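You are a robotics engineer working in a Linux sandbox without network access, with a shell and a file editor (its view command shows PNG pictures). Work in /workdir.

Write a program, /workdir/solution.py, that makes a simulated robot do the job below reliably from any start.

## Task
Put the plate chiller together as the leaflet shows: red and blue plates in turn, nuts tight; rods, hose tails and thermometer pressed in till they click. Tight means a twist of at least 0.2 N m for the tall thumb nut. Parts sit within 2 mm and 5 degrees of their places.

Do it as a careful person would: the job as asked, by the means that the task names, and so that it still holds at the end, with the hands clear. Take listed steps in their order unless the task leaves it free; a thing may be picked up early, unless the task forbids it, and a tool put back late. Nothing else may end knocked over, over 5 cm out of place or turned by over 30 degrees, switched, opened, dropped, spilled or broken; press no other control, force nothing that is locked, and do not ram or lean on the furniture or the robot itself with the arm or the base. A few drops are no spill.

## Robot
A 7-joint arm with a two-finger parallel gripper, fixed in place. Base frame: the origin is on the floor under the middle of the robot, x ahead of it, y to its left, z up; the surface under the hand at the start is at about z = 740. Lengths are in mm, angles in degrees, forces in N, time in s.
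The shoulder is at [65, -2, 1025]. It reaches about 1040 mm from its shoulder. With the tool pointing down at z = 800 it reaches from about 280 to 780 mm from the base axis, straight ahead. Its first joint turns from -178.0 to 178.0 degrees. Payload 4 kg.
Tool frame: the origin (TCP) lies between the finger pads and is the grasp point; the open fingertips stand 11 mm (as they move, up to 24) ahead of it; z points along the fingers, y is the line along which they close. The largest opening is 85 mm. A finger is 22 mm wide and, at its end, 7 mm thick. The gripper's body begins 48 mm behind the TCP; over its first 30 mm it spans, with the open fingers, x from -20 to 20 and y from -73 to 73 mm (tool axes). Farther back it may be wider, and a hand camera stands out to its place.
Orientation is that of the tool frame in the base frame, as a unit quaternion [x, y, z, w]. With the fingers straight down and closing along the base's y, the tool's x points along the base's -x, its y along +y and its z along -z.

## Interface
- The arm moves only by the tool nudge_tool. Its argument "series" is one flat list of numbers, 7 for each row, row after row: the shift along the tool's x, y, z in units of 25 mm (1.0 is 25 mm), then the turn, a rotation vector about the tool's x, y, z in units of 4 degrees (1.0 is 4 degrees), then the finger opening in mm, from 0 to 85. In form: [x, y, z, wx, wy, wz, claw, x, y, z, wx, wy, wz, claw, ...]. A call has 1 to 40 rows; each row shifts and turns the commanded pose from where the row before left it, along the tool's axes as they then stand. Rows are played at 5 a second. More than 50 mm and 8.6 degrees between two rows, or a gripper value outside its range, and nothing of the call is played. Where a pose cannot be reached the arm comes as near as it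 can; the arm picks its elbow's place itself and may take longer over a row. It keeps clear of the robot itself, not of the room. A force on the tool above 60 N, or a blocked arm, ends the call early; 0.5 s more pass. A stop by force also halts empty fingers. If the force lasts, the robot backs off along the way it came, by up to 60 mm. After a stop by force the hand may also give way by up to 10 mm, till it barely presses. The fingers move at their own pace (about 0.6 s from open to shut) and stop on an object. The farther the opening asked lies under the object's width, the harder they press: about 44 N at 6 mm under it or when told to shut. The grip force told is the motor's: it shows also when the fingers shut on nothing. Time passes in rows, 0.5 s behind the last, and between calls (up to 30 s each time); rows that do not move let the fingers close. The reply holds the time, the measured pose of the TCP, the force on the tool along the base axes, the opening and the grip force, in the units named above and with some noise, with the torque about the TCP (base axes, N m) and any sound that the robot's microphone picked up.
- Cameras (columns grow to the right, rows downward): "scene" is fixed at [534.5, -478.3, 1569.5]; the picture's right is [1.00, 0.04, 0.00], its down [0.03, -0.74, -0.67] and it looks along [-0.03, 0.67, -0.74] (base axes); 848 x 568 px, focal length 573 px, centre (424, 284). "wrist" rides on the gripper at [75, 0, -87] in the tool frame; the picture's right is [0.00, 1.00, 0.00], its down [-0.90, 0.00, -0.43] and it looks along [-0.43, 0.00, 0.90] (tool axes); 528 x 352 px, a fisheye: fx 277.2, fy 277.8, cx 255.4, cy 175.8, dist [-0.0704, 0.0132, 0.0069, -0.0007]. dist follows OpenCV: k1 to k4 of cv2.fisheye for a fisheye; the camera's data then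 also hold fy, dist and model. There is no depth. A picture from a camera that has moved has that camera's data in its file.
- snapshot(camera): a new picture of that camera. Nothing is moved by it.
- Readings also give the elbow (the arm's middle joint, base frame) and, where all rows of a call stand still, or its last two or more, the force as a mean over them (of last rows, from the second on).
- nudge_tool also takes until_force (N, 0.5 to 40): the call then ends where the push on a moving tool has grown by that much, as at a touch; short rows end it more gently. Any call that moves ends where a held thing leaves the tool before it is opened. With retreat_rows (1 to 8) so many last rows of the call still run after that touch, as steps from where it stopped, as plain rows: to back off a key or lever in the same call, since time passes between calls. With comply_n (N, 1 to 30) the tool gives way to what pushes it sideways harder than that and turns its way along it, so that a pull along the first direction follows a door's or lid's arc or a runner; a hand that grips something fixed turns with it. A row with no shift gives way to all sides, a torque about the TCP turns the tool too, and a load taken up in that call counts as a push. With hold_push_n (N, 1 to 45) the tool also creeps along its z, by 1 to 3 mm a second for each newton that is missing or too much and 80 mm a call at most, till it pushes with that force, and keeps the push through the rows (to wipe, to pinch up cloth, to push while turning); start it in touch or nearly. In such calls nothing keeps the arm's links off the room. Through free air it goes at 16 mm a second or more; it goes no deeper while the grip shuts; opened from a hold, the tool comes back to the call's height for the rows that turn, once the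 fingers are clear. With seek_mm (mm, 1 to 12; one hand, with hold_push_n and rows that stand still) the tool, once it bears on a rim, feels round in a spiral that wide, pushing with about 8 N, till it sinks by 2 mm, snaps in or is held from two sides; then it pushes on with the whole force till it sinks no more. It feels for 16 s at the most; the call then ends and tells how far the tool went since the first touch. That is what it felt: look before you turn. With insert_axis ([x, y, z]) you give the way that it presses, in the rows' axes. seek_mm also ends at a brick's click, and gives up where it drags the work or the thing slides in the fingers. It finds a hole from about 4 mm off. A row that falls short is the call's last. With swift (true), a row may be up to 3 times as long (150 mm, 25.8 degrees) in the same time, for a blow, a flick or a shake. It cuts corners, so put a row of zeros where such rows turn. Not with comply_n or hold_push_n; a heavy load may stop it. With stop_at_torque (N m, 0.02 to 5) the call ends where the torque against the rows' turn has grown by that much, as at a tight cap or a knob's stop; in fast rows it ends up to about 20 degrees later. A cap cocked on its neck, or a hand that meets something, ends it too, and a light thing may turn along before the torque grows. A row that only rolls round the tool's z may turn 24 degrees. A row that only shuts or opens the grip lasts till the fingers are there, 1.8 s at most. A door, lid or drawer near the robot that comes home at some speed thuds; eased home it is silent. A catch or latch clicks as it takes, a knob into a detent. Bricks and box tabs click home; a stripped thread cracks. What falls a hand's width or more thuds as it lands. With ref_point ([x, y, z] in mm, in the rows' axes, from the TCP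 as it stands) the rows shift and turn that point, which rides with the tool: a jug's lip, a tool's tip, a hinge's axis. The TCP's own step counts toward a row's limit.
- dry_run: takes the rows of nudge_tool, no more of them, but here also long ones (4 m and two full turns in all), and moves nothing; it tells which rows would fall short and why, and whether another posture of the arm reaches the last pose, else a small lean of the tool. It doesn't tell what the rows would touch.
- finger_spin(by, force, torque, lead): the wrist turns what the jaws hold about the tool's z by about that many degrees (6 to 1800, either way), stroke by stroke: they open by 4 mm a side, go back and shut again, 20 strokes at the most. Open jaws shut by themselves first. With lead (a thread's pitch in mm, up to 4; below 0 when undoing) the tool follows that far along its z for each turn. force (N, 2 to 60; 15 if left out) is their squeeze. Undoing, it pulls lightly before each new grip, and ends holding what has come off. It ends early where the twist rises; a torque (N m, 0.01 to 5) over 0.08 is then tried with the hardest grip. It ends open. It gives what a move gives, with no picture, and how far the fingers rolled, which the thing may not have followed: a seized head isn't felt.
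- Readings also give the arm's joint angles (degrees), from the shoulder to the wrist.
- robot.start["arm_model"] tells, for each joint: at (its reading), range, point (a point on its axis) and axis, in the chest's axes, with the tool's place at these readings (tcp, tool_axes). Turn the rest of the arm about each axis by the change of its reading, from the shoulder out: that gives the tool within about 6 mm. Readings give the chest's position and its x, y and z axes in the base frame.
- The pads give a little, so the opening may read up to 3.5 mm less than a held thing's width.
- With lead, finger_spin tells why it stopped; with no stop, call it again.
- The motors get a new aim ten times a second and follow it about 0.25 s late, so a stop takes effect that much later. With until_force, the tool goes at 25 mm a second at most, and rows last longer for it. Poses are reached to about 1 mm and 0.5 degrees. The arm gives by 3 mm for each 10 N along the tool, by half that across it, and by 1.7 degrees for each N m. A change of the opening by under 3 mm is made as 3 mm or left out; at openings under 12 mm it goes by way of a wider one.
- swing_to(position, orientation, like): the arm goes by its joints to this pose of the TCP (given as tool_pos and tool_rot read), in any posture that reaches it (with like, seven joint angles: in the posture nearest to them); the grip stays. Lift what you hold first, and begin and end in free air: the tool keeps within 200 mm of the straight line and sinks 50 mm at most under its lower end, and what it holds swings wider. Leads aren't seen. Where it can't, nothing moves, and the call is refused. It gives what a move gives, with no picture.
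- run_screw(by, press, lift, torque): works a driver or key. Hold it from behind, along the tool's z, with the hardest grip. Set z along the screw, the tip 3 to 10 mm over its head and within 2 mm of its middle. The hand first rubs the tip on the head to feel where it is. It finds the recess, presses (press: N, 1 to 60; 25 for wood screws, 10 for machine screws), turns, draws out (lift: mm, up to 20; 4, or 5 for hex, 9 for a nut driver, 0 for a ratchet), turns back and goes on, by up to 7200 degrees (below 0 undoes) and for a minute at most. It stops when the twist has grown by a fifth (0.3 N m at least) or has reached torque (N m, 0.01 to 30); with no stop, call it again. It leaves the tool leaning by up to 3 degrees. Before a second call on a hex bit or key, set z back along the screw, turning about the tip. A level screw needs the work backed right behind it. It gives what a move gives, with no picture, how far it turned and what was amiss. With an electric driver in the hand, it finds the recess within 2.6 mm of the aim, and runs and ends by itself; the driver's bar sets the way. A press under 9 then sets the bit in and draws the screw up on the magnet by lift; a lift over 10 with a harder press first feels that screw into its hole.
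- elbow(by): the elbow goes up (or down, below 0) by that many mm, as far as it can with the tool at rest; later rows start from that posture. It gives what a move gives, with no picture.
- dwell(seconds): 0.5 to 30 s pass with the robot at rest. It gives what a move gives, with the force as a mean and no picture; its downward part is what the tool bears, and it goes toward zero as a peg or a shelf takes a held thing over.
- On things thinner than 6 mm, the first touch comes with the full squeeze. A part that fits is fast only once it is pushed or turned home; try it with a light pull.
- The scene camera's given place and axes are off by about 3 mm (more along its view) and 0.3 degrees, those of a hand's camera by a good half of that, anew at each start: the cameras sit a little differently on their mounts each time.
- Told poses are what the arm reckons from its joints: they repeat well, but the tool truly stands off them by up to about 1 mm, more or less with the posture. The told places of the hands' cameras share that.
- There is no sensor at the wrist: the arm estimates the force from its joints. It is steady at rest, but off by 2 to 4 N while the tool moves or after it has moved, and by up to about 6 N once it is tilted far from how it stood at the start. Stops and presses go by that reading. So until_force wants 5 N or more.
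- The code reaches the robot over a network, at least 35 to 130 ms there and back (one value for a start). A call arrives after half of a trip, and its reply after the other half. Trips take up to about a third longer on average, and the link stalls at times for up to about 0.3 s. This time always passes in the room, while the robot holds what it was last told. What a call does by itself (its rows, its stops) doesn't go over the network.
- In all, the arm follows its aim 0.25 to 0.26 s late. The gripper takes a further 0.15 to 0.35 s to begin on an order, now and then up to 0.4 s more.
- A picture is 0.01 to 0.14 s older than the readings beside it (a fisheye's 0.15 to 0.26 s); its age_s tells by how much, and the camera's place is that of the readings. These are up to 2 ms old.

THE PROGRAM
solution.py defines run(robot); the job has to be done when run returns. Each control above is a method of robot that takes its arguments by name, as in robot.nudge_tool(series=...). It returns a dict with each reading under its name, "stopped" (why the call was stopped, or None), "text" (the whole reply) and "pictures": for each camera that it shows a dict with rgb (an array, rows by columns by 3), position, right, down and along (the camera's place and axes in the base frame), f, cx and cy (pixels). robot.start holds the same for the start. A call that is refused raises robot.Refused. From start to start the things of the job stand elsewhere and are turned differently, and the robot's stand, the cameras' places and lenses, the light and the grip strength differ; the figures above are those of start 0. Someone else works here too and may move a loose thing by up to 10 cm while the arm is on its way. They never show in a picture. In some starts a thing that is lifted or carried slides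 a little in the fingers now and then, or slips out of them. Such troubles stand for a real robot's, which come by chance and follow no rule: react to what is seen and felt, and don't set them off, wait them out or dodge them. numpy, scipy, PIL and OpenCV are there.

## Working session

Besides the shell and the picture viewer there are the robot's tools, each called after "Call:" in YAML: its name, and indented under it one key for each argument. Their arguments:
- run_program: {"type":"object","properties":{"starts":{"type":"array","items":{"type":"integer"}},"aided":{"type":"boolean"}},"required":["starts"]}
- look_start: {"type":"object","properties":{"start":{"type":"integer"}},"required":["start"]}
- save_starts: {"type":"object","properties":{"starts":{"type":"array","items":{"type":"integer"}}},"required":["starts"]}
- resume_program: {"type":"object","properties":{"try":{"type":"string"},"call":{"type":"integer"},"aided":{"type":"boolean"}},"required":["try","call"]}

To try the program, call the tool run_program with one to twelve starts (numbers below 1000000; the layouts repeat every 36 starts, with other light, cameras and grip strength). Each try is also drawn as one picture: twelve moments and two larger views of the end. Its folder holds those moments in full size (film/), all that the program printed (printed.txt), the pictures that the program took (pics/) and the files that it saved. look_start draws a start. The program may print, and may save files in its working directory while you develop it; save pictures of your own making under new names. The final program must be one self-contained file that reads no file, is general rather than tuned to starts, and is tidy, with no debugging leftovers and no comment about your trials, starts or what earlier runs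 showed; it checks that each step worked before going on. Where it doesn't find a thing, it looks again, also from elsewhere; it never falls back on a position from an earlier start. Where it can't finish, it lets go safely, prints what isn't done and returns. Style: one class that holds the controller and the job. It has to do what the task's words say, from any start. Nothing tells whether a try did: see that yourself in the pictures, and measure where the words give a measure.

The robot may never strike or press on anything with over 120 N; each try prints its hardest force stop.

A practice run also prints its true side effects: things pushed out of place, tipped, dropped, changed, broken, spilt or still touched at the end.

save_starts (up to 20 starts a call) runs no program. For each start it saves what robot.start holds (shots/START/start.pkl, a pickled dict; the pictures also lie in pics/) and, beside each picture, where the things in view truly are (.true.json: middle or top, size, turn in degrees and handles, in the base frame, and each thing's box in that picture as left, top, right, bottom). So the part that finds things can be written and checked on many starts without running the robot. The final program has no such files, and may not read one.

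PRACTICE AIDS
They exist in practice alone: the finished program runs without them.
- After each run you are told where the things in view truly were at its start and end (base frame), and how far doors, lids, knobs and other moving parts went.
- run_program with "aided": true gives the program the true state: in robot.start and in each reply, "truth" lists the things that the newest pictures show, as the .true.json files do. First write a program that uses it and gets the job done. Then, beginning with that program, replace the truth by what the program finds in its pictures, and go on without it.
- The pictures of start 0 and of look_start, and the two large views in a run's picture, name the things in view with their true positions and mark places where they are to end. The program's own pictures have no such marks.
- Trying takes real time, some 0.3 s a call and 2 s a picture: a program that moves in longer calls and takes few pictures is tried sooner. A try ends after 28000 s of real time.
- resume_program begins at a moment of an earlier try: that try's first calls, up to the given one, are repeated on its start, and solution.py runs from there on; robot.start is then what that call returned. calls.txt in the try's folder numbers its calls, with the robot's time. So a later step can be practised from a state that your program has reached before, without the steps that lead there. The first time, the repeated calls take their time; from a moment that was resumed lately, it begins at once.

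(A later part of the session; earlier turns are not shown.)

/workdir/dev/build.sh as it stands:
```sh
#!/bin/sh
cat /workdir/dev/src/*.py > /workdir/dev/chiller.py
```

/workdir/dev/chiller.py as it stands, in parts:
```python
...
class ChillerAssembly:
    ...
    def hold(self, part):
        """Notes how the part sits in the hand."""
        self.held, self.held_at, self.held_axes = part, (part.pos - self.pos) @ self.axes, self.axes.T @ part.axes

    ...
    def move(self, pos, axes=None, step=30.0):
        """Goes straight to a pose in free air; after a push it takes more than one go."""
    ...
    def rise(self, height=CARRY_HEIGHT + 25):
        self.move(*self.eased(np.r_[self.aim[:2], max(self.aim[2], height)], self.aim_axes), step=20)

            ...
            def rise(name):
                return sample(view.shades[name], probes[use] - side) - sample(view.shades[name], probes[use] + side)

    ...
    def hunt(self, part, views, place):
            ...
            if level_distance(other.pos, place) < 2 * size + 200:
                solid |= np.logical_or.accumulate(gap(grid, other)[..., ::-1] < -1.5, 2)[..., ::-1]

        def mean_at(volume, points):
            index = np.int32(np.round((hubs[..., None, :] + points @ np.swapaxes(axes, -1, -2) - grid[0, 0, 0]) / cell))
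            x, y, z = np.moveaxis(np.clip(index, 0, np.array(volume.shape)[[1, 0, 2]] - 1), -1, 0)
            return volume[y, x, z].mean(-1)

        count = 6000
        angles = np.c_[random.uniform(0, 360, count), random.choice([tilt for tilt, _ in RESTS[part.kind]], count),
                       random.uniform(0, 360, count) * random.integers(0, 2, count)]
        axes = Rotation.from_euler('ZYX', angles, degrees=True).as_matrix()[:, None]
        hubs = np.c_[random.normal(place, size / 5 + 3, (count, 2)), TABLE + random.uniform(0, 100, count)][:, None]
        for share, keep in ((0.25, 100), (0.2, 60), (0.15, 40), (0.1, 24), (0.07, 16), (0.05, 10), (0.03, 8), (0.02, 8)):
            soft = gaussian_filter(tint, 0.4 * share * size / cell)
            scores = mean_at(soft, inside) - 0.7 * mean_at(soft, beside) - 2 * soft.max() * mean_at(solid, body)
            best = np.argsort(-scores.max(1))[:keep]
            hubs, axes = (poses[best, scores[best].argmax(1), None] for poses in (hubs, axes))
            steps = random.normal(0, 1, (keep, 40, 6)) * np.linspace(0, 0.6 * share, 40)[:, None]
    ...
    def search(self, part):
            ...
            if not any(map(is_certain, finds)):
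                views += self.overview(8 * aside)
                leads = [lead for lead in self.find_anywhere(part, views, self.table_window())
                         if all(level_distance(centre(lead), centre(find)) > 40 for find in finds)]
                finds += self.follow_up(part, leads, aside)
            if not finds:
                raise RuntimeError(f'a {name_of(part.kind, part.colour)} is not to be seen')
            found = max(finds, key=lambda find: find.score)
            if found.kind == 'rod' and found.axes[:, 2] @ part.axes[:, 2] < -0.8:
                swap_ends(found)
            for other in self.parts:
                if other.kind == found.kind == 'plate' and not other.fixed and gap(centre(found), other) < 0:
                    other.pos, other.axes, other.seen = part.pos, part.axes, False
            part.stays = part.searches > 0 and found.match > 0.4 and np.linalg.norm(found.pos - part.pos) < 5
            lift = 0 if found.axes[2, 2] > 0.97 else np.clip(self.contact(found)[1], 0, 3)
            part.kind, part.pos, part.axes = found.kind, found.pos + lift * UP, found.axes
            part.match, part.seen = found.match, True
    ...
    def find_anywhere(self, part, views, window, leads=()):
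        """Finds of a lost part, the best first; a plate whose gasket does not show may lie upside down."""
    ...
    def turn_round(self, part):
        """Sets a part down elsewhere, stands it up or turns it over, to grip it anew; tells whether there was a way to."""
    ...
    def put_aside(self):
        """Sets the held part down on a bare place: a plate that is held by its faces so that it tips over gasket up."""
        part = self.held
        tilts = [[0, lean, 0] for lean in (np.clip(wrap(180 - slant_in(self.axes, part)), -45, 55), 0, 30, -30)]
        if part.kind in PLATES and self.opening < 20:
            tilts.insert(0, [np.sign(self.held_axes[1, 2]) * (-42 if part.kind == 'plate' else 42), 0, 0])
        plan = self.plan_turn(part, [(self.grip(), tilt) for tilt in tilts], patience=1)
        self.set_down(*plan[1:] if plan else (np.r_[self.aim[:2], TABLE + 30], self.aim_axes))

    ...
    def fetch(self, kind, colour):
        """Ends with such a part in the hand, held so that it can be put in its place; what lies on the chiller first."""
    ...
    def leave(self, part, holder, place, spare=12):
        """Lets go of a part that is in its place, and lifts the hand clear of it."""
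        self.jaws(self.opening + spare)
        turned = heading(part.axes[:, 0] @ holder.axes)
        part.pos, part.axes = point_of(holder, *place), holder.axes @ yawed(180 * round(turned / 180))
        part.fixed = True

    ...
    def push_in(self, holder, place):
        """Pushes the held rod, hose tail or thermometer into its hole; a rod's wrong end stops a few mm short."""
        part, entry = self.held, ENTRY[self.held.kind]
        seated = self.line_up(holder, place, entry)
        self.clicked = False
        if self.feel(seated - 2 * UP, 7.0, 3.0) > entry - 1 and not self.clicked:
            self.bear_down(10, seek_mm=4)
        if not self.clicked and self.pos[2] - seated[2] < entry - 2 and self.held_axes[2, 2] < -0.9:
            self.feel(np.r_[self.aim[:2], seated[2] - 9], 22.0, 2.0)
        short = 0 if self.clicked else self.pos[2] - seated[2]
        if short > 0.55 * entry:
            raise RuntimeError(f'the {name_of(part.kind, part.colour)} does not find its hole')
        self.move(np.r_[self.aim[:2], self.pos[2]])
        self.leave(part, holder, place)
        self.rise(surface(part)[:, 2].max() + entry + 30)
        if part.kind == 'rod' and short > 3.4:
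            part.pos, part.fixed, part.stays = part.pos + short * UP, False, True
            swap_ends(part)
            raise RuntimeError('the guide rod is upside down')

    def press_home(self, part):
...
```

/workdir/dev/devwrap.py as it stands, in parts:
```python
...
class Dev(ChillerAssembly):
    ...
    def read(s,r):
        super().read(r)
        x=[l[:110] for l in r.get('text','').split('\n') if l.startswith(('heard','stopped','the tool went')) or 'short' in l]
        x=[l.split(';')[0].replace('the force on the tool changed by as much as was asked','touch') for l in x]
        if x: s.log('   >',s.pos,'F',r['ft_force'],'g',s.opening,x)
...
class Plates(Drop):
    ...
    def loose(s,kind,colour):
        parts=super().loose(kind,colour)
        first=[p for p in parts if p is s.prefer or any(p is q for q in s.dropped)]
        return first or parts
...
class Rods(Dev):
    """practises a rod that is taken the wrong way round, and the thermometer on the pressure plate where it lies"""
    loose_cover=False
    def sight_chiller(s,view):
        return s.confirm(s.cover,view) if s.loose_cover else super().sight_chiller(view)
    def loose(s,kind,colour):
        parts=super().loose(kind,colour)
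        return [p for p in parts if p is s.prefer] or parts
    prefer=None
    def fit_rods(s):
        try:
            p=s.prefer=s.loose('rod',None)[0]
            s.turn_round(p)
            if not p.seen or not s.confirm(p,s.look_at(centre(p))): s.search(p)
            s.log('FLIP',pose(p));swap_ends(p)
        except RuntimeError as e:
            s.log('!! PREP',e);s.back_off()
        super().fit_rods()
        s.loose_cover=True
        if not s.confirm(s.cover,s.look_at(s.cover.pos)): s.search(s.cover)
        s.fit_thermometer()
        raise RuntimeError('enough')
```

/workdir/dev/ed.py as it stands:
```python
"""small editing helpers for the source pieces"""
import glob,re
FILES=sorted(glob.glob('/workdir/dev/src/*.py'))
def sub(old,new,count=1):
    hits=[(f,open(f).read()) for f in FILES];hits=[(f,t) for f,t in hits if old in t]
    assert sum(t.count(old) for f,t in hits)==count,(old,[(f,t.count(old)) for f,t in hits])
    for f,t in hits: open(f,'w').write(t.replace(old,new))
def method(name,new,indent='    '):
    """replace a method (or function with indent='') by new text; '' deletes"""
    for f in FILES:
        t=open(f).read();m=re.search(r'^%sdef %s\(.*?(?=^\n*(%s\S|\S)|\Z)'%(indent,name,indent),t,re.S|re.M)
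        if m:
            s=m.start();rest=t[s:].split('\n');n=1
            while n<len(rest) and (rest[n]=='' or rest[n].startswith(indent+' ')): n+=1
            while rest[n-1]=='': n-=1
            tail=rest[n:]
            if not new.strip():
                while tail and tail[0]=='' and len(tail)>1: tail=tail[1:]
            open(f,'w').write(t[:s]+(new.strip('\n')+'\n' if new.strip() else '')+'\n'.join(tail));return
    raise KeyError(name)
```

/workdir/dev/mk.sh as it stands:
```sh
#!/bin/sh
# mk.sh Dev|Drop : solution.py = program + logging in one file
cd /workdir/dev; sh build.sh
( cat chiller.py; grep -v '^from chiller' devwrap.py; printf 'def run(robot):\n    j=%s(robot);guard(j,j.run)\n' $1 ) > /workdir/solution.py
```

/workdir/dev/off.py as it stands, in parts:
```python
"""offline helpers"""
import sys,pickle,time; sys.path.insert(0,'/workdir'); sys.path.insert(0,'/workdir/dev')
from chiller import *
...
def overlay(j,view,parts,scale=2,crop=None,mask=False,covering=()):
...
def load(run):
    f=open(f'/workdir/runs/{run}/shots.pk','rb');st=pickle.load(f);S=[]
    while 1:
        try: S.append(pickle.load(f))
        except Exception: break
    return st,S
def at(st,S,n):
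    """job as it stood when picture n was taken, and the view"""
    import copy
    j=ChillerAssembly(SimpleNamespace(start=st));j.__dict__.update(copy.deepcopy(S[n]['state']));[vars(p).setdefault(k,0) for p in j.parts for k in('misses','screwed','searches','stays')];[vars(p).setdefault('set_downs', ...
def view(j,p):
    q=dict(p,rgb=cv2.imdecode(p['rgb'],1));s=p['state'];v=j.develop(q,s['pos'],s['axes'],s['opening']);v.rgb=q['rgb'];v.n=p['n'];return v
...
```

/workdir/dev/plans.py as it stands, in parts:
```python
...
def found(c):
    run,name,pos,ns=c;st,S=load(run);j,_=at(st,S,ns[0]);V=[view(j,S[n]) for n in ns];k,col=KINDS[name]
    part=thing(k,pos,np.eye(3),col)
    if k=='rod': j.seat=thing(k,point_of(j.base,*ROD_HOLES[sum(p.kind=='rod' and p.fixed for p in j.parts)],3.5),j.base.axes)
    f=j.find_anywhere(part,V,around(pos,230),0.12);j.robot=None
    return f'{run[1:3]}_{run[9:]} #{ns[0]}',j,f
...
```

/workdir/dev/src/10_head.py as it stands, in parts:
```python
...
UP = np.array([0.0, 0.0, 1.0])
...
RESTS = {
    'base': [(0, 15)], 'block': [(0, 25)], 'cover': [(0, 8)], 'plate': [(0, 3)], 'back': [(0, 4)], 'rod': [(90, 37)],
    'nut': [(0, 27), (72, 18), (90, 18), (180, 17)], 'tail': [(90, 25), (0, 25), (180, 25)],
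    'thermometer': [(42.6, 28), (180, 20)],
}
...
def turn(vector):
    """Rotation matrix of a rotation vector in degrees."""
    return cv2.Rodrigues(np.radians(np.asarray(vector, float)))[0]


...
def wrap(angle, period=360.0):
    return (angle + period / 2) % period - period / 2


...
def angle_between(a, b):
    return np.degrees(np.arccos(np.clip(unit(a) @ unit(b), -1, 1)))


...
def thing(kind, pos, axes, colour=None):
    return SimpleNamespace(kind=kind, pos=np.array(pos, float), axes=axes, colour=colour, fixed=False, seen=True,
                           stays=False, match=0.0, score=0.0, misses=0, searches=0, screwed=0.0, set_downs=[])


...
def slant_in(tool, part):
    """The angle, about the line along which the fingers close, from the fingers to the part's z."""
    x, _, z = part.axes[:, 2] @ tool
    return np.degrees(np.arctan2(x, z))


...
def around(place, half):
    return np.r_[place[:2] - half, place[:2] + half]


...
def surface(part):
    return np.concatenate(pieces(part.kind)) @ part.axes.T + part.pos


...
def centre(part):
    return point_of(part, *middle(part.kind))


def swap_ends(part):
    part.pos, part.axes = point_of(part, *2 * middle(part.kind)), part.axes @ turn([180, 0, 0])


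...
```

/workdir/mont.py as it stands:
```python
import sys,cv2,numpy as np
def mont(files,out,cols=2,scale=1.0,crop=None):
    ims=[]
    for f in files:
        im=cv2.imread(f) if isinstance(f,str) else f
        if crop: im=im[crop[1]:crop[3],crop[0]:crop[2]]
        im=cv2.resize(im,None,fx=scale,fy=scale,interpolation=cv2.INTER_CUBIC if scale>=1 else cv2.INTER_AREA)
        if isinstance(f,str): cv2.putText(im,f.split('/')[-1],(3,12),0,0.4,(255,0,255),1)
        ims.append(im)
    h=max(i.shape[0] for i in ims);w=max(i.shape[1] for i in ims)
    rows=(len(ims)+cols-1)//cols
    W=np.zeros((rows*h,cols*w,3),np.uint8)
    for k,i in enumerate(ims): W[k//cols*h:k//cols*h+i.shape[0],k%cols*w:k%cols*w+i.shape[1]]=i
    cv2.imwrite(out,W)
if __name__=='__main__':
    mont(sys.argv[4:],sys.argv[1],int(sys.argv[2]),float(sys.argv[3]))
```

```bash
cd /workdir; cat > /tmp/e.py <<'E'
import sys; sys.path.insert(0,'/workdir/dev')
from ed import *
sub("""        self.move(np.r_[self.aim[:2], self.pos[2]])
        self.leave(part, holder, place)
        self.rise(surface(part)[:, 2].max() + entry + 30)
        if part.kind == 'rod' and short > 3.4:
            part.pos, part.fixed, part.stays = part.pos + short * UP, False, True
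            swap_ends(part)
            raise RuntimeError('the guide rod is upside down')
""","""        if short > 3.4 and part.kind == 'rod':
            self.rise()
            swap_ends(part)
            self.hold(part)
            self.put_aside()
            raise RuntimeError('the guide rod was upside down')
        self.move(np.r_[self.aim[:2], self.pos[2]])
        self.leave(part, holder, place)
        self.rise(surface(part)[:, 2].max() + entry + 30)
""")
sub("""        part = self.held
        tilts = [[0, lean, 0] for lean in (np.clip(wrap(180 - slant_in(self.axes, part)), -45, 55), 0, 30, -30)]
""","""        part, slant = self.held, slant_in(self.axes, self.held)
        leans = sorted([wrap(90 - slant), wrap(-90 - slant)], key=abs) if part.kind == 'rod' else [wrap(180 - slant)]
        tilts = [[0, lean, 0] for lean in (*np.clip(leans, -45, 55), 0, 30, -30)]
""")
sub("if found.kind == 'rod' and found.axes[:, 2] @ part.axes[:, 2] < -0.8:","if found.kind == 'rod' and found.axes[:, 2] @ (part.axes[:, 2] + 2 * UP) < -0.8:")
sub("""        count = 6000
        angles = np.c_[random.uniform(0, 360, count), random.choice([tilt for tilt, _ in RESTS[part.kind]], count),
""","""        count, tilts = 6000, sorted({0} | {tilt for tilt, _ in RESTS[part.kind]})
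        angles = np.c_[random.uniform(0, 360, count), random.choice(tilts, count),
""")
E
python3 /tmp/e.py; sh dev/build.sh; cat dev/off.py; cat dev/cases.py | head -60
```

```text
"""offline helpers"""
import sys,pickle,time; sys.path.insert(0,'/workdir'); sys.path.insert(0,'/workdir/dev')
from chiller import *
from mont import mont
np.set_printoptions(precision=1,suppress=True,linewidth=200)
RUNS=['012_start0','012_start1','012_start2','012_start5','012_start9','012_start13','012_start15','012_start21','012_start23','012_start29','012_start31']
def job(run):
    V,st=pickle.load(open(f'/workdir/runs/{run}/shots.pkl','rb'))
    j=ChillerAssembly.__new__(ChillerAssembly)
    try: ChillerAssembly.__init__(j,SimpleNamespace(start=st))
    except Exception as e: print('init',e)
    W=[]
    for v in V:
        w=j.develop(v,v['tool_pos'],v['tool_axes'],v['opening']);w.rgb=v['rgb'];w.tag=v.get('tag');w.truth=v.get('truth');w.opening=v['opening'];W.append(w)
    return j,W,st
def overlay(j,view,parts,scale=2,crop=None,mask=False,covering=()):
    im=cv2.resize(view.rgb[...,::-1],None,fx=scale,fy=scale,interpolation=cv2.INTER_CUBIC)
    if mask:
        m=cv2.resize(view.free,None,fx=scale,fy=scale,interpolation=cv2.INTER_NEAREST);c,_=cv2.findContours(m,cv2.RETR_LIST,cv2.CHAIN_APPROX_NONE);cv2.drawContours(im,c,-1,(255,255,0),1)
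    for p in parts:
        if p.kind=='rack': continue
        loc,ac,fo,cl=j.measure_lines(p,view,2,covering);of=fo-(project(view,j.mount,loc@p.axes.T+p.pos)*ac).sum(1)
        for q,o,c in zip((project(view,j.mount,loc@p.axes.T+p.pos)+.5)*scale-.5,of,cl):
            cv2.circle(im,tuple(np.int32(np.round(q*4))),4,(0,255,255) if abs(o)<.9 and c>.5 else (255,0,255),-1,shift=2)
    if crop is not None:
        u=(project(view,j.mount,crop[0][None])[0]+.5)*scale
        im=cv2.getRectSubPix(im,crop[1],(float(u[0]),float(u[1])))
    return im
NAMES={'chiller base':'base','red gasket plate':'plate','blue gasket plate':'plate','black pressure plate':'cover','brass guide rod':'rod','tall thumb nut':'nut'}
def from_truth(t):
    k=NAMES[t['name']];return resting(k,t['centre'],yawed(t['yaw']),t['foot_top_z'][0],t['name'].split()[0] if k=='plate' else None)
def load(run):
    f=open(f'/workdir/runs/{run}/shots.pk','rb');st=pickle.load(f);S=[]
    while 1:
        try: S.append(pickle.load(f))
        except Exception: break
    return st,S
def at(st,S,n):
    """job as it stood when picture n was taken, and the view"""
    import copy
    j=ChillerAssembly(SimpleNamespace(start=st));j.__dict__.update(copy.deepcopy(S[n]['state']));[vars(p).setdefault(k,0) for p in j.parts for k in('misses','screwed','searches','stays')];[vars(p).setdefault('set_downs',[]) for p in j.parts];j.table_axis=None if j.table_outline is None else unit(max(np.diff(cv2.boxPoints(cv2.minAreaRect(np.float32(j.table_outline))),axis=0),key=np.linalg.norm));j.parts+=[thing('foot',p.pos,yawed(heading(p.axes[:,0]))) for p in j.parts[:1] if not any(q.kind=='foot' for q in j.parts)];return j,(view(j,S[n]) if 'rgb' in S[n] else None)
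def view(j,p):
    q=dict(p,rgb=cv2.imdecode(p['rgb'],1));s=p['state'];v=j.develop(q,s['pos'],s['axes'],s['opening']);v.rgb=q['rgb'];v.n=p['n'];return v
def show(run,ns,out='/workdir/v/a.png',cols=3,scale=1,marks=True):
    st,S=load(run);ims=[]
    for n in ns:
        j,v=at(st,S,n);im=overlay(j,v,j.parts if marks else [],scale,covering=[]);cv2.putText(im,'%s #%d %.0f'%(run,n,S[n]['clock']),(3,14),0,.5,(255,0,255),2);ims.append(im)
    if out: mont(ims,out,cols)
    return ims
def plan(j,size=430,window=None,marks=()):
    w=j.table_window() if window is None else window;s=size/max(w[2]-w[0],w[3]-w[1])
    im=np.full((size,size,3),255,np.uint8);P=lambda p:np.int32(np.stack([(p[...,0]-w[0])*s,size-(p[...,1]-w[1])*s],-1))
    cv2.polylines(im,[P(j.table_outline)],True,(0,160,0),1)
    for r in (236,728): cv2.circle(im,tuple(int(v) for v in P(j.shoulder)),int(r*s),(200,200,200),1)
    for p in j.parts:
        c={'red':(0,0,220),'blue':(220,0,0)}.get(p.colour,(60,60,60))
        for q in pieces(p.kind): cv2.polylines(im,[cv2.convexHull(P(q@p.axes.T+p.pos))],True,c,1)
    for m in marks: cv2.circle(im,tuple(int(v) for v in P(m)),int(35*s),(255,0,255),1)
    return im
def layouts():
    for run,(st,parts,outl) in pickle.load(open('/workdir/dev/layouts.pk','rb')).items():
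        j=ChillerAssembly(SimpleNamespace(start=st));j.parts=parts;j.table_outline=outl;[vars(p).setdefault(k,v) for p in parts for k,v in vars(thing('x',0,0)).items()];j.table_axis=unit(max(np.diff(cv2.boxPoints(cv2.minAreaRect(np.float32(outl))),axis=0),key=np.linalg.norm))
        for k in('base','block','cover'): setattr(j,k,next(p for p in parts if p.kind==k))
        yield run,j
import glob,os,copy
def surveys(pattern='01[4-9]_*'):
    return [os.path.basename(os.path.dirname(f)) for f in sorted(glob.glob(f'/workdir/runs/{pattern}/shots.pk'))]
def after_survey(run):
    """job with leaflet, cover and mount as after calibration, and the ten views"""
    st,S=load(run)
    k=next(i for i,s in enumerate(S) if np.any(s['state']['mount']))
    j,_=at(st,S,k);V=[view(j,S[i]) for i in range(k)]
    full=at(st,S,next(i for i,s in enumerate(S) if s['state']['base'] is not None and any(p.kind=='rack' for p in s['state']['parts'])))[0]
    j.parts=[p for p in j.parts if p.kind in('leaflet','cover')];j.base=j.block=None
    return j,V,full
"""offline: rerun the search on the pictures of logged searches"""
from off import *
import re
def cases(pattern,first_only=True):
    for run in surveys(pattern):
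        L=open(f'/workdir/runs/{run}/log.txt').read().split('\n');fresh=True
        for i,l in enumerate(L):
            if 'take: ' in l or 'install (' in l: fresh=True
            m=re.match(r' *[\d.]+ +search (.*?) \[(.*?)\]',l)
            if m and (fresh or not first_only):
                fresh=False
                f=next((x for x in L[i:] if 'find_anywhere:' in x),None)
                if f: yield run,m.group(1),np.array(m.group(2).split(),float),eval(re.search(r'views (\[.*?\])',f).group(1))
KINDS={name_of(k,c):(k,c) for k,c,_ in KIT}
def solve(c):
    run,name,pos,ns=c;st,S=load(run);j,_=at(st,S,ns[0]);V=[view(j,S[n]) for n in ns];k,col=KINDS[name]
    part=thing(k,pos,np.eye(3),col);t=time.process_time()
    j.seats=[('rod',j.base,(*h,3.5)) for h in ROD_HOLES]+[('nut',j.base,(*h,65.3)) for h in STUDS]+[('plate',j.base,(0,0,15+PLATE_PITCH*sum(p.kind=='plate' and p.fixed for p in j.parts))),('cover',j.base,(0,0,48.6))];f=j.find_anywhere(part,V,around(pos,230),0.05);t=time.process_time()-t
    P=centre(f) if f else np.r_[pos[:2],760]
    ims=[overlay(j,v,[f] if f else [],1.0 if k in BOXES or not f else 2,crop=(P,(200,200))) for v in V[:2]]
    im=np.hstack(ims);cv2.putText(im,f'{run[1:3]}_{run[9:]} #{ns[0]} {name[:12]} '+(f's{f.score:.2f} m{f.match:.2f} z{centre(f)[2]:.0f} t{angle_between(f.axes[:,2],UP):.0f} c{max(j.contact(f)):.0f}' if f else 'NONE')+f' {t:.0f}s',(2,11),0,.4,(255,0,255),1)
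    return im
if __name__=='__main__':
    from multiprocessing import Pool
    C=[c for c in cases(sys.argv[1]) if re.search(sys.argv[2],f'{c[1]} {c[0]} #{c[3][0]}')];print(len(C))
    with Pool(2) as p: mont(p.map(solve,C[int(sys.argv[3]) if len(sys.argv)>3 else 0:][:24]),'/workdir/v/a.png',4)
```

```bash
cd /workdir/dev; cat > _t.py <<'E'
from off import *
from multiprocessing import Pool
T={0:(636,224),3:(635,125),12:(559,125),15:(359,-174),18:(611,224),21:(536,151),26:(611,276),29:(-166,-650),35:(610,149)}
def f(s):
    st,S=load(f'023_start{s}');j,_=at(st,S,11);V=[view(j,S[n]) for n in (11,12)]
    part=thing('rod',np.r_[T[s],744]+[20,20,0],turn([90,0,0]))
    j.parts=[p for p in j.parts if not(p.kind=='rod' and not p.seen)]
    r=j.find_anywhere(part,V,around(part.pos,230))
    P=np.r_[T[s],777.]
    im=np.hstack([overlay(j,v,r[:1],2,crop=(P,(200,200))) for v in V])
    return '%d %s'%(s,[(np.round(centre(x)-P,1).tolist(),round(angle_between(x.axes[:,2],UP)),round(x.match,2),round(x.score,2)) for x in r[:2]]),im
with Pool(3) as p: R=p.map(f,T)
for t,_ in R: print(t)
mont([im for _,im in R],'/workdir/v/a.png',3)
E
time python3 _t.py
```

```text
0 []
3 []
12 [([-0.3, 5.6, -1.0], 165, 0.45, np.float32(0.19))]
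15 []
18 []
21 []
26 [([-119.7, -98.3, -9.1], 85, 0.34, np.float32(0.06)), ([-165.6, -175.3, 15.7], 43, 0.43, np.float32(0.05))]
29 [([7.3, -3.2, 0.7], 19, 0.41, np.float32(0.13)), ([202.0, 249.2, 14.6], 53, 0.48, np.float32(0.09))]
35 []
real	0m24.637s
user	0m43.498s
sys	0m1.166s
```

View /workdir/v/a.png

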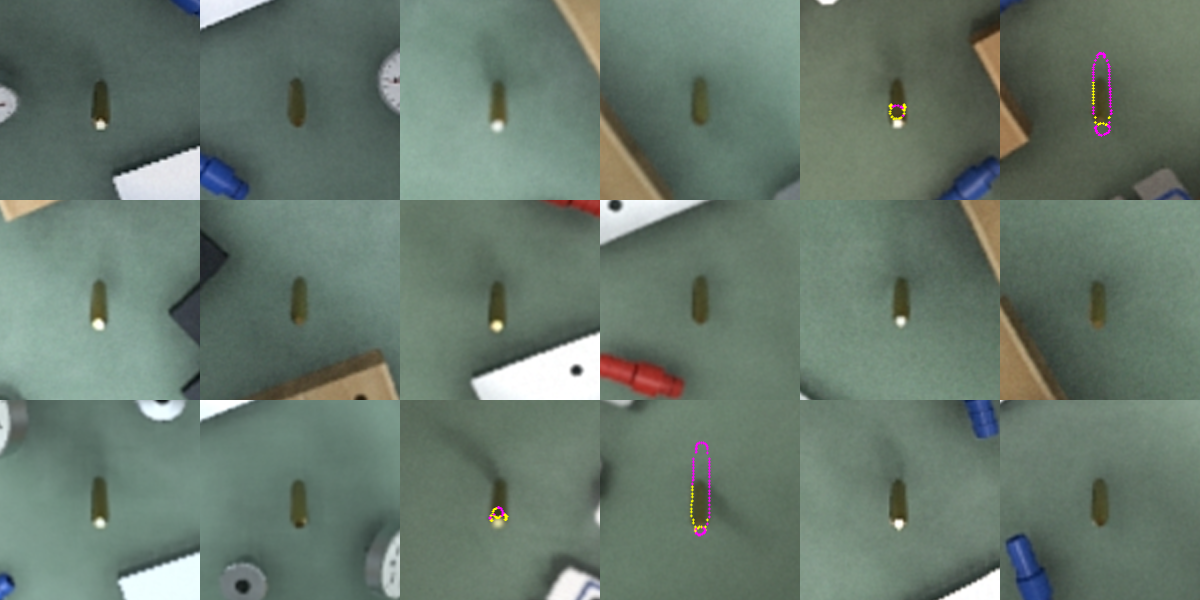

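```bash
cd /workdir; cat > /tmp/e.py <<'E'
import sys; sys.path.insert(0,'/workdir/dev')
from ed import *
sub("""        count, tilts = 6000, sorted({0} | {tilt for tilt, _ in RESTS[part.kind]})
        angles = np.c_[random.uniform(0, 360, count), random.choice(tilts, count),
""","""        count = 6000
        angles = np.c_[random.uniform(0, 360, count), random.choice([tilt for tilt, _ in RESTS[part.kind]], count),
""")
E
python3 /tmp/e.py
python3 - <<'E'
t=open('/workdir/dev/devwrap.py').read()
t=t.replace("""            p=s.prefer=s.loose('rod',None)[0]
            s.turn_round(p)
""","""            s.attempt(lambda:s.fetch('rod',None));p=s.prefer=s.held
            s.put_aside()
""")
t=t.replace("""    loose_cover=False
""","""    loose_cover=False
    def attempt(s,step,tries=3): return super().attempt(step,min(tries,5))
""")
open('/workdir/dev/devwrap.py','w').write(t)
E
sh dev/mk.sh Rods; for s in 6 32; do echo "=== $s"; grep -v "travel:\|swing:\|twist" runs/023_start$s/log.txt | awk '$1 ~ /^[0-9]/' | grep -v "look_at\|move:" | sed -n '/install (.thermo/,$p' | sed -e 's/ \+/ /g' | cut -c1-130 | sed -n '/line_up/,$p'; done
```

```text
=== 6
 271.3 line_up: miss [ -0.5 -1.1 -21.1]
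 273.0 > [284.5 333.9 792.7] F [1.2, 1.0, -2.3] g 43.2 ['stopped in row 6: touch']
 273.0 feel: short 13.1 at [284.5 333.9 792.7] e[ 0.3 -0.7 13.1] (7.0, 3.0)
 275.7 > [284.8 334.4 788.4] F [1.4, 0.7, 3.5] g 42.9 ['stopped in row 11: touch']
 275.7 feel: short 15.8 at [284.8 334.4 788.4] e[ 0.6 -0.2 15.8] (22.0, 2.0)
 280.9 shut 0.0
 283.9 > [285.4 335.4 809.5] F [2.2, 1.5, 1.4] g 0.0 ['stopped in row 6: touch']
 283.9 feel: short 2.2 at [285.4 335.4 809.5] e[ 0.3 -0.9 2.2] (7.0, 3.0)
 288.1 > [285.4 335.6 804. ] F [1.3, 2.2, 1.6] g 0.0 ['heard: snap', 'stopped in row 18: touch']
 288.1 feel: short 19.7 at [285.4 335.6 804. ] e[ 0.3 -0.7 19.7] (25.0, 1.0)
 288.9 press_home: clicked True
 288.9 install: done cpu 44 wall 573
 293.1 END cpu 44
=== 32
 295.3 line_up: miss [ -0.3 0.3 -21.1]
 297.1 > [343.6 188.8 792.7] F [1.2, 0.3, -1.5] g 43.7 ['stopped in row 6: touch']
 297.1 feel: short 12.5 at [343.6 188.8 792.7] e[ 0.1 0.2 12.5] (7.0, 3.0)
 299.7 > [344. 189.1 783.7] F [-0.7, -1.5, 21.8] g 43.2 ['heard: snap']
 299.7 feel: short 10.5 at [344. 189.1 783.7] e[ 0.5 0.5 10.5] (22.0, 2.0)
 304.3 press_home: clicked True
 304.3 install: done cpu 44 wall 640
 307.4 END cpu 44
```

Call:
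run_program:
  starts: [0,3,9,12,15,21,26,29]

```text
start 0: the program ran to its end; ended at 298 s after 154 calls; force stops 0; side effects: none; picture: runs/024_start0/film.png
truly, at the start (base frame, mm): chiller base middle [504.0, 304.0, 782.0], turned -47.0 degrees; red gasket plate middle [126.0, 368.0, 756.0], turned -51.0 degrees; red gasket plate middle [193.0, 422.0, 756.0], turned -51.0 degrees; red gasket plate middle [260.0, 475.0, 756.0], turned -51.0 degrees; red gasket plate middle [327.0, 529.0, 756.0], turned -51.0 degrees; blue gasket plate middle [599.0, -122.0, 756.0], turned -46.0 degrees; blue gasket plate middle [661.0, -63.0, 756.0], turned -46.0 degrees; blue gasket plate middle [723.0, -4.0, 756.0], turned -46.0 degrees; blue gasket plate middle [786.0, 56.0, 756.0], turned -46.0 degrees; black pressure plate middle [339.0, 243.0, 754.0], turned -56.0 degrees; brass guide rod middle [466.0, 151.0, 791.0], turned -44.0 degrees; brass guide rod middle [562.0, 61.0, 791.0], turned -44.0 degrees; tall thumb nut middle [407.0, 596.0, 753.0], turned 97.0 degrees; tall thumb nut middle [469.0, 490.0, 753.0], turned 19.0 degrees; tall thumb nut middle [461.0, -15.0, 753.0], turned 174.0 degrees; tall thumb nut middle [805.0, 205.0, 753.0], turned 76.0 degrees
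truly, at the end (base frame, mm): chiller base middle [504.0, 304.0, 782.0], turned -47.0 degrees; red gasket plate middle [126.0, 368.0, 756.0], turned -51.0 degrees; red gasket plate middle [193.0, 422.0, 756.0], turned -51.0 degrees; red gasket plate middle [260.0, 475.0, 756.0], turned -51.0 degrees; red gasket plate middle [327.0, 529.0, 756.0], turned -51.0 degrees; blue gasket plate middle [599.0, -122.0, 756.0], turned -46.0 degrees; blue gasket plate middle [661.0, -63.0, 756.0], turned -46.0 degrees; blue gasket plate middle [723.0, -4.0, 756.0], turned -46.0 degrees; blue gasket plate middle [786.0, 56.0, 756.0], turned -46.0 degrees; black pressure plate middle [339.0, 243.0, 754.0], turned -56.0 degrees; brass guide rod middle [561.0, 242.0, 782.0], turned 129.0 degrees; brass guide rod middle [447.0, 366.0, 782.0], turned 3.0 degrees; tall thumb nut middle [407.0, 596.0, 753.0], turned 97.0 degrees; tall thumb nut middle [469.0, 490.0, 753.0], turned 19.0 degrees; tall thumb nut middle [461.0, -15.0, 753.0], turned 174.0 degrees; tall thumb nut middle [805.0, 205.0, 753.0], turned 76.0 degrees
Trying again: the guide rod was upside down.
Stopped: enough. Not done: guide rods, gasket plates, pressure plate, thumb nuts, hose tails, thermometer

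start 3: the program ran to its end; ended at 244 s after 127 calls; force stops 0; side effects: none; picture: runs/024_start3/film.png
truly, at the start (base frame, mm): chiller base middle [556.0, 295.0, 782.0], turned -45.0 degrees; red gasket plate middle [184.0, 366.0, 756.0], turned -48.0 degrees; red gasket plate middle [248.0, 424.0, 756.0], turned -48.0 degrees; red gasket plate middle [312.0, 481.0, 756.0], turned -48.0 degrees; red gasket plate middle [376.0, 538.0, 756.0], turned -48.0 degrees; blue gasket plate middle [651.0, -94.0, 756.0], turned -44.0 degrees; blue gasket plate middle [711.0, -33.0, 756.0], turned -44.0 degrees; blue gasket plate middle [771.0, 29.0, 756.0], turned -44.0 degrees; blue gasket plate middle [832.0, 90.0, 756.0], turned -44.0 degrees; black pressure plate middle [409.0, 259.0, 754.0], turned -46.0 degrees; brass guide rod middle [516.0, 146.0, 791.0], turned -45.0 degrees; brass guide rod middle [610.0, 53.0, 791.0], turned -45.0 degrees; tall thumb nut middle [647.0, 374.0, 753.0], turned -39.0 degrees; tall thumb nut middle [444.0, 577.0, 753.0], turned -52.0 degrees; tall thumb nut middle [920.0, 6.0, 753.0], turned 58.0 degrees; tall thumb nut middle [711.0, 268.0, 753.0], turned -98.0 degrees
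truly, at the end (base frame, mm): chiller base middle [556.0, 295.0, 782.0], turned -45.0 degrees; red gasket plate middle [184.0, 366.0, 756.0], turned -48.0 degrees; red gasket plate middle [248.0, 424.0, 756.0], turned -48.0 degrees; red gasket plate middle [312.0, 481.0, 756.0], turned -48.0 degrees; red gasket plate middle [376.0, 538.0, 756.0], turned -48.0 degrees; blue gasket plate middle [651.0, -94.0, 756.0], turned -44.0 degrees; blue gasket plate middle [711.0, -33.0, 756.0], turned -44.0 degrees; blue gasket plate middle [771.0, 29.0, 756.0], turned -44.0 degrees; blue gasket plate middle [832.0, 90.0, 756.0], turned -44.0 degrees; black pressure plate middle [409.0, 258.0, 754.0], turned -46.0 degrees; brass guide rod middle [615.0, 235.0, 782.0], turned -67.0 degrees; brass guide rod middle [496.0, 354.0, 782.0], turned -5.0 degrees; tall thumb nut middle [647.0, 374.0, 753.0], turned -39.0 degrees; tall thumb nut middle [444.0, 577.0, 753.0], turned -52.0 degrees; tall thumb nut middle [920.0, 6.0, 753.0], turned 58.0 degrees; tall thumb nut middle [711.0, 268.0, 753.0], turned -98.0 degrees
Stopped: enough. Not done: guide rods, gasket plates, pressure plate, thumb nuts, hose tails, thermometer

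start 9: the program ran to its end; ended at 282 s after 139 calls; force stops 0; side effects: none; picture: runs/024_start9/film.png
truly, at the start (base frame, mm): chiller base middle [564.0, 256.0, 782.0], turned 49.0 degrees; red gasket plate middle [197.0, 331.0, 756.0], turned -41.0 degrees; red gasket plate middle [254.0, 395.0, 756.0], turned -41.0 degrees; red gasket plate middle [311.0, 460.0, 756.0], turned -41.0 degrees; red gasket plate middle [368.0, 525.0, 756.0], turned -41.0 degrees; blue gasket plate middle [669.0, -161.0, 756.0], turned -29.0 degrees; blue gasket plate middle [711.0, -86.0, 756.0], turned -29.0 degrees; blue gasket plate middle [753.0, -10.0, 756.0], turned -29.0 degrees; blue gasket plate middle [794.0, 65.0, 756.0], turned -29.0 degrees; black pressure plate middle [370.0, 195.0, 754.0], turned -45.0 degrees; brass guide rod middle [481.0, 111.0, 791.0], turned -45.0 degrees; brass guide rod middle [574.0, 17.0, 791.0], turned -45.0 degrees; tall thumb nut middle [246.0, 195.0, 753.0], turned -104.0 degrees; tall thumb nut middle [419.0, 334.0, 753.0], turned 126.0 degrees; tall thumb nut middle [878.0, 181.0, 753.0], turned 26.0 degrees; tall thumb nut middle [676.0, 167.0, 753.0], turned 75.0 degrees
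truly, at the end (base frame, mm): chiller base middle [564.0, 256.0, 782.0], turned 49.0 degrees; red gasket plate middle [197.0, 331.0, 756.0], turned -41.0 degrees; red gasket plate middle [254.0, 395.0, 756.0], turned -41.0 degrees; red gasket plate middle [311.0, 460.0, 756.0], turned -41.0 degrees; red gasket plate middle [368.0, 525.0, 756.0], turned -41.0 degrees; blue gasket plate middle [669.0, -161.0, 756.0], turned -29.0 degrees; blue gasket plate middle [711.0, -86.0, 756.0], turned -29.0 degrees; blue gasket plate middle [753.0, -10.0, 756.0], turned -29.0 degrees; blue gasket plate middle [794.0, 65.0, 756.0], turned -29.0 degrees; black pressure plate middle [369.0, 194.0, 754.0], turned -45.0 degrees; brass guide rod middle [504.0, 192.0, 786.0], turned 34.0 degrees; brass guide rod middle [619.0, 319.0, 782.0], turned -11.0 degrees; tall thumb nut middle [246.0, 195.0, 753.0], turned -104.0 degrees; tall thumb nut middle [419.0, 334.0, 753.0], turned 126.0 degrees; tall thumb nut middle [878.0, 181.0, 753.0], turned 26.0 degrees; tall thumb nut middle [676.0, 167.0, 753.0], turned 75.0 degrees
Stopped: enough. Not done: guide rods, gasket plates, pressure plate, thumb nuts, hose tails, thermometer

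start 12: the program ran to its end; ended at 307 s after 165 calls; force stops 0; side effects: none; picture: runs/024_start12/film.png
truly, at the start (base frame, mm): chiller base middle [474.0, 318.0, 782.0], turned -45.0 degrees; red gasket plate middle [109.0, 449.0, 756.0], turned -38.0 degrees; red gasket plate middle [162.0, 517.0, 756.0], turned -38.0 degrees; red gasket plate middle [215.0, 585.0, 756.0], turned -38.0 degrees; red gasket plate middle [267.0, 653.0, 756.0], turned -38.0 degrees; blue gasket plate middle [600.0, -54.0, 756.0], turned -41.0 degrees; blue gasket plate middle [657.0, 10.0, 756.0], turned -41.0 degrees; blue gasket plate middle [713.0, 75.0, 756.0], turned -41.0 degrees; blue gasket plate middle [770.0, 140.0, 756.0], turned -41.0 degrees; black pressure plate middle [286.0, 265.0, 754.0], turned -45.0 degrees; brass guide rod middle [410.0, 181.0, 791.0], turned -45.0 degrees; brass guide rod middle [503.0, 88.0, 791.0], turned -45.0 degrees; tall thumb nut middle [354.0, 518.0, 753.0], turned 168.0 degrees; tall thumb nut middle [113.0, 313.0, 753.0], turned 54.0 degrees; tall thumb nut middle [838.0, 263.0, 753.0], turned -90.0 degrees; tall thumb nut middle [631.0, 266.0, 753.0], turned 33.0 degrees
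truly, at the end (base frame, mm): chiller base middle [474.0, 318.0, 782.0], turned -45.0 degrees; red gasket plate middle [109.0, 449.0, 756.0], turned -38.0 degrees; red gasket plate middle [162.0, 517.0, 756.0], turned -38.0 degrees; red gasket plate middle [215.0, 585.0, 756.0], turned -38.0 degrees; red gasket plate middle [267.0, 653.0, 756.0], turned -38.0 degrees; blue gasket plate middle [600.0, -54.0, 756.0], turned -41.0 degrees; blue gasket plate middle [657.0, 10.0, 756.0], turned -41.0 degrees; blue gasket plate middle [713.0, 75.0, 756.0], turned -41.0 degrees; blue gasket plate middle [770.0, 140.0, 756.0], turned -41.0 degrees; black pressure plate middle [287.0, 265.0, 754.0], turned -45.0 degrees; brass guide rod middle [533.0, 259.0, 782.0], turned 81.0 degrees; brass guide rod middle [414.0, 378.0, 782.0], turned -15.0 degrees; tall thumb nut middle [354.0, 518.0, 753.0], turned 168.0 degrees; tall thumb nut middle [113.0, 313.0, 753.0], turned 54.0 degrees; tall thumb nut middle [838.0, 263.0, 753.0], turned -90.0 degrees; tall thumb nut middle [631.0, 266.0, 753.0], turned 33.0 degrees
Trying again: the guide rod was upside down.
Stopped: enough. Not done: guide rods, gasket plates, pressure plate, thumb nuts, hose tails, thermometer

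start 15: the program ran to its end; ended at 516 s after 258 calls; force stops 0; side effects: none; picture: runs/024_start15/film.png
truly, at the start (base frame, mm): chiller base middle [551.0, -88.0, 782.0], turned -82.0 degrees; red gasket plate middle [304.0, 176.0, 756.0], turned -93.0 degrees; red gasket plate middle [390.0, 172.0, 756.0], turned -93.0 degrees; red gasket plate middle [475.0, 168.0, 756.0], turned -93.0 degrees; red gasket plate middle [561.0, 164.0, 756.0], turned -93.0 degrees; blue gasket plate middle [309.0, -514.0, 756.0], turned -96.0 degrees; blue gasket plate middle [395.0, -523.0, 756.0], turned -96.0 degrees; blue gasket plate middle [481.0, -531.0, 756.0], turned -96.0 degrees; blue gasket plate middle [566.0, -540.0, 756.0], turned -96.0 degrees; black pressure plate middle [282.0, -56.0, 754.0], turned 105.0 degrees; brass guide rod middle [357.0, -244.0, 791.0], turned -99.0 degrees; brass guide rod middle [337.0, -375.0, 791.0], turned -99.0 degrees; tall thumb nut middle [445.0, -57.0, 753.0], turned 85.0 degrees; tall thumb nut middle [604.0, -228.0, 753.0], turned -43.0 degrees; tall thumb nut middle [448.0, -140.0, 753.0], turned -48.0 degrees; tall thumb nut middle [500.0, -267.0, 753.0], turned -84.0 degrees
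truly, at the end (base frame, mm): chiller base middle [551.0, -88.0, 782.0], turned -82.0 degrees; red gasket plate middle [304.0, 176.0, 756.0], turned -93.0 degrees; red gasket plate middle [390.0, 172.0, 756.0], turned -93.0 degrees; red gasket plate middle [475.0, 168.0, 756.0], turned -93.0 degrees; red gasket plate middle [561.0, 164.0, 756.0], turned -93.0 degrees; blue gasket plate middle [309.0, -514.0, 756.0], turned -96.0 degrees; blue gasket plate middle [395.0, -523.0, 756.0], turned -96.0 degrees; blue gasket plate middle [481.0, -531.0, 756.0], turned -96.0 degrees; blue gasket plate middle [566.0, -540.0, 756.0], turned -96.0 degrees; black pressure plate middle [282.0, -56.0, 754.0], turned 105.0 degrees; brass guide rod middle [563.0, -171.0, 782.0], turned -115.0 degrees; brass guide rod middle [539.0, -5.0, 782.0], turned -42.0 degrees; tall thumb nut middle [445.0, -57.0, 753.0], turned 85.0 degrees; tall thumb nut middle [604.0, -228.0, 753.0], turned -43.0 degrees; tall thumb nut middle [448.0, -140.0, 753.0], turned -48.0 degrees; tall thumb nut middle [500.0, -267.0, 753.0], turned -84.0 degrees
Trying again: the guide rod does not find its hole.
Trying again: the guide rod did not click.
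Trying again: the guide rod was upside down.
Trying again: the chiller is out of reach.
Trying again: the chiller is out of reach.
Trying again: the chiller is out of reach.
Trying again: the chiller is out of reach.
Stopped: the chiller is out of reach. Not done: guide rods, gasket plates, pressure plate, thumb nuts, hose tails, thermometer

start 21: the program ran to its end; ended at 633 s after 268 calls; force stops 0; side effects: none; picture: runs/024_start21/film.png
truly, at the start (base frame, mm): chiller base middle [515.0, 309.0, 782.0], turned -22.0 degrees; red gasket plate middle [134.0, 407.0, 756.0], turned -45.0 degrees; red gasket plate middle [195.0, 467.0, 756.0], turned -45.0 degrees; red gasket plate middle [256.0, 527.0, 756.0], turned -45.0 degrees; red gasket plate middle [317.0, 588.0, 756.0], turned -45.0 degrees; blue gasket plate middle [712.0, -91.0, 756.0], turned -30.0 degrees; blue gasket plate middle [754.0, -16.0, 756.0], turned -30.0 degrees; blue gasket plate middle [796.0, 59.0, 756.0], turned -30.0 degrees; blue gasket plate middle [839.0, 134.0, 756.0], turned -30.0 degrees; black pressure plate middle [294.0, 221.0, 754.0], turned 89.0 degrees; brass guide rod middle [485.0, 107.0, 791.0], turned -46.0 degrees; brass guide rod middle [577.0, 12.0, 791.0], turned -46.0 degrees; tall thumb nut middle [396.0, 125.0, 753.0], turned 58.0 degrees; tall thumb nut middle [424.0, 445.0, 753.0], turned -141.0 degrees; tall thumb nut middle [639.0, 67.0, 753.0], turned -146.0 degrees; tall thumb nut middle [440.0, 161.0, 753.0], turned -22.0 degrees
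truly, at the end (base frame, mm): chiller base middle [515.0, 309.0, 782.0], turned -22.0 degrees; red gasket plate middle [134.0, 407.0, 756.0], turned -45.0 degrees; red gasket plate middle [195.0, 467.0, 756.0], turned -45.0 degrees; red gasket plate middle [256.0, 527.0, 756.0], turned -45.0 degrees; red gasket plate middle [317.0, 588.0, 756.0], turned -45.0 degrees; blue gasket plate middle [712.0, -91.0, 756.0], turned -30.0 degrees; blue gasket plate middle [754.0, -16.0, 756.0], turned -30.0 degrees; blue gasket plate middle [796.0, 59.0, 756.0], turned -30.0 degrees; blue gasket plate middle [839.0, 134.0, 756.0], turned -30.0 degrees; black pressure plate middle [294.0, 221.0, 754.0], turned 89.0 degrees; brass guide rod middle [590.0, 279.0, 786.0], turned 143.0 degrees; brass guide rod middle [577.0, 12.0, 791.0], turned -46.0 degrees; tall thumb nut middle [396.0, 125.0, 753.0], turned 58.0 degrees; tall thumb nut middle [424.0, 445.0, 753.0], turned -141.0 degrees; tall thumb nut middle [639.0, 67.0, 753.0], turned -146.0 degrees; tall thumb nut middle [440.0, 161.0, 753.0], turned -22.0 degrees
Trying again: the guide rod did not click.
Trying again: a guide rod is not to be seen.
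Trying again: a guide rod is not to be seen.
Trying again: the guide rod is not where it was.
Stopped: a guide rod is not to be seen. Not done: guide rods, gasket plates, pressure plate, thumb nuts, hose tails, thermometer

start 26: the program ran to its end; ended at 352 s after 167 calls; force stops 0; side effects: none; picture: runs/024_start26/film.png
truly, at the start (base frame, mm): chiller base middle [466.0, 347.0, 782.0], turned -43.0 degrees; red gasket plate middle [213.0, 531.0, 756.0], turned -26.0 degrees; red gasket plate middle [250.0, 608.0, 756.0], turned -26.0 degrees; red gasket plate middle [287.0, 686.0, 756.0], turned -26.0 degrees; red gasket plate middle [325.0, 763.0, 756.0], turned -26.0 degrees; blue gasket plate middle [616.0, -40.0, 756.0], turned -40.0 degrees; blue gasket plate middle [671.0, 26.0, 756.0], turned -40.0 degrees; blue gasket plate middle [726.0, 92.0, 756.0], turned -40.0 degrees; blue gasket plate middle [782.0, 158.0, 756.0], turned -40.0 degrees; black pressure plate middle [306.0, 294.0, 754.0], turned -48.0 degrees; brass guide rod middle [438.0, 191.0, 791.0], turned -43.0 degrees; brass guide rod middle [535.0, 102.0, 791.0], turned -43.0 degrees; tall thumb nut middle [352.0, 445.0, 753.0], turned 159.0 degrees; tall thumb nut middle [121.0, 387.0, 753.0], turned -41.0 degrees; tall thumb nut middle [606.0, 217.0, 753.0], turned -121.0 degrees; tall thumb nut middle [830.0, 216.0, 753.0], turned -128.0 degrees
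truly, at the end (base frame, mm): chiller base middle [466.0, 347.0, 782.0], turned -43.0 degrees; red gasket plate middle [213.0, 531.0, 756.0], turned -26.0 degrees; red gasket plate middle [250.0, 608.0, 756.0], turned -26.0 degrees; red gasket plate middle [287.0, 686.0, 756.0], turned -26.0 degrees; red gasket plate middle [325.0, 763.0, 756.0], turned -26.0 degrees; blue gasket plate middle [616.0, -40.0, 756.0], turned -40.0 degrees; blue gasket plate middle [671.0, 26.0, 756.0], turned -40.0 degrees; blue gasket plate middle [726.0, 92.0, 756.0], turned -40.0 degrees; blue gasket plate middle [782.0, 158.0, 756.0], turned -40.0 degrees; black pressure plate middle [306.0, 294.0, 754.0], turned -48.0 degrees; brass guide rod middle [525.0, 286.0, 786.0], turned 92.0 degrees; brass guide rod middle [405.0, 404.0, 782.0], turned -13.0 degrees; tall thumb nut middle [352.0, 445.0, 753.0], turned 159.0 degrees; tall thumb nut middle [121.0, 387.0, 753.0], turned -41.0 degrees; tall thumb nut middle [606.0, 217.0, 753.0], turned -121.0 degrees; tall thumb nut middle [830.0, 216.0, 753.0], turned -128.0 degrees
Stopped: enough. Not done: guide rods, gasket plates, pressure plate, thumb nuts, hose tails, thermometer

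start 29: the program ran to its end; ended at 354 s after 179 calls; force stops 0; side effects: none; picture: runs/024_start29/film.png
truly, at the start (base frame, mm): chiller base middle [281.0, -440.0, 782.0], turned -130.0 degrees; red gasket plate middle [458.0, -127.0, 756.0], turned -119.0 degrees; red gasket plate middle [533.0, -170.0, 756.0], turned -119.0 degrees; red gasket plate middle [608.0, -212.0, 756.0], turned -119.0 degrees; red gasket plate middle [683.0, -254.0, 756.0], turned -119.0 degrees; blue gasket plate middle [-89.0, -525.0, 756.0], turned -135.0 degrees; blue gasket plate middle [-28.0, -586.0, 756.0], turned -135.0 degrees; blue gasket plate middle [32.0, -647.0, 756.0], turned -135.0 degrees; blue gasket plate middle [92.0, -708.0, 756.0], turned -135.0 degrees; black pressure plate middle [239.0, -230.0, 754.0], turned -141.0 degrees; brass guide rod middle [134.0, -384.0, 791.0], turned -135.0 degrees; brass guide rod middle [40.0, -477.0, 791.0], turned -135.0 degrees; tall thumb nut middle [347.0, -533.0, 753.0], turned 18.0 degrees; tall thumb nut middle [401.0, -338.0, 753.0], turned -160.0 degrees; tall thumb nut middle [142.0, -517.0, 753.0], turned -64.0 degrees; tall thumb nut middle [36.0, -334.0, 753.0], turned -140.0 degrees
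truly, at the end (base frame, mm): chiller base middle [281.0, -440.0, 782.0], turned -130.0 degrees; red gasket plate middle [458.0, -127.0, 756.0], turned -119.0 degrees; red gasket plate middle [533.0, -170.0, 756.0], turned -119.0 degrees; red gasket plate middle [608.0, -212.0, 756.0], turned -119.0 degrees; red gasket plate middle [683.0, -254.0, 756.0], turned -119.0 degrees; blue gasket plate middle [-89.0, -525.0, 756.0], turned -135.0 degrees; blue gasket plate middle [-28.0, -586.0, 756.0], turned -135.0 degrees; blue gasket plate middle [32.0, -647.0, 756.0], turned -135.0 degrees; blue gasket plate middle [92.0, -708.0, 756.0], turned -135.0 degrees; black pressure plate middle [239.0, -230.0, 754.0], turned -141.0 degrees; brass guide rod middle [227.0, -504.0, 782.0], turned -14.0 degrees; brass guide rod middle [335.0, -376.0, 782.0], turned -101.0 degrees; tall thumb nut middle [347.0, -533.0, 753.0], turned 18.0 degrees; tall thumb nut middle [401.0, -338.0, 753.0], turned -160.0 degrees; tall thumb nut middle [142.0, -517.0, 753.0], turned -64.0 degrees; tall thumb nut middle [36.0, -334.0, 753.0], turned -140.0 degrees
Trying again: the guide rod slipped out of the fingers.
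Trying again: the guide rod was upside down.
Stopped: enough. Not done: guide rods, gasket plates, pressure plate, thumb nuts, hose tails, thermometer
```

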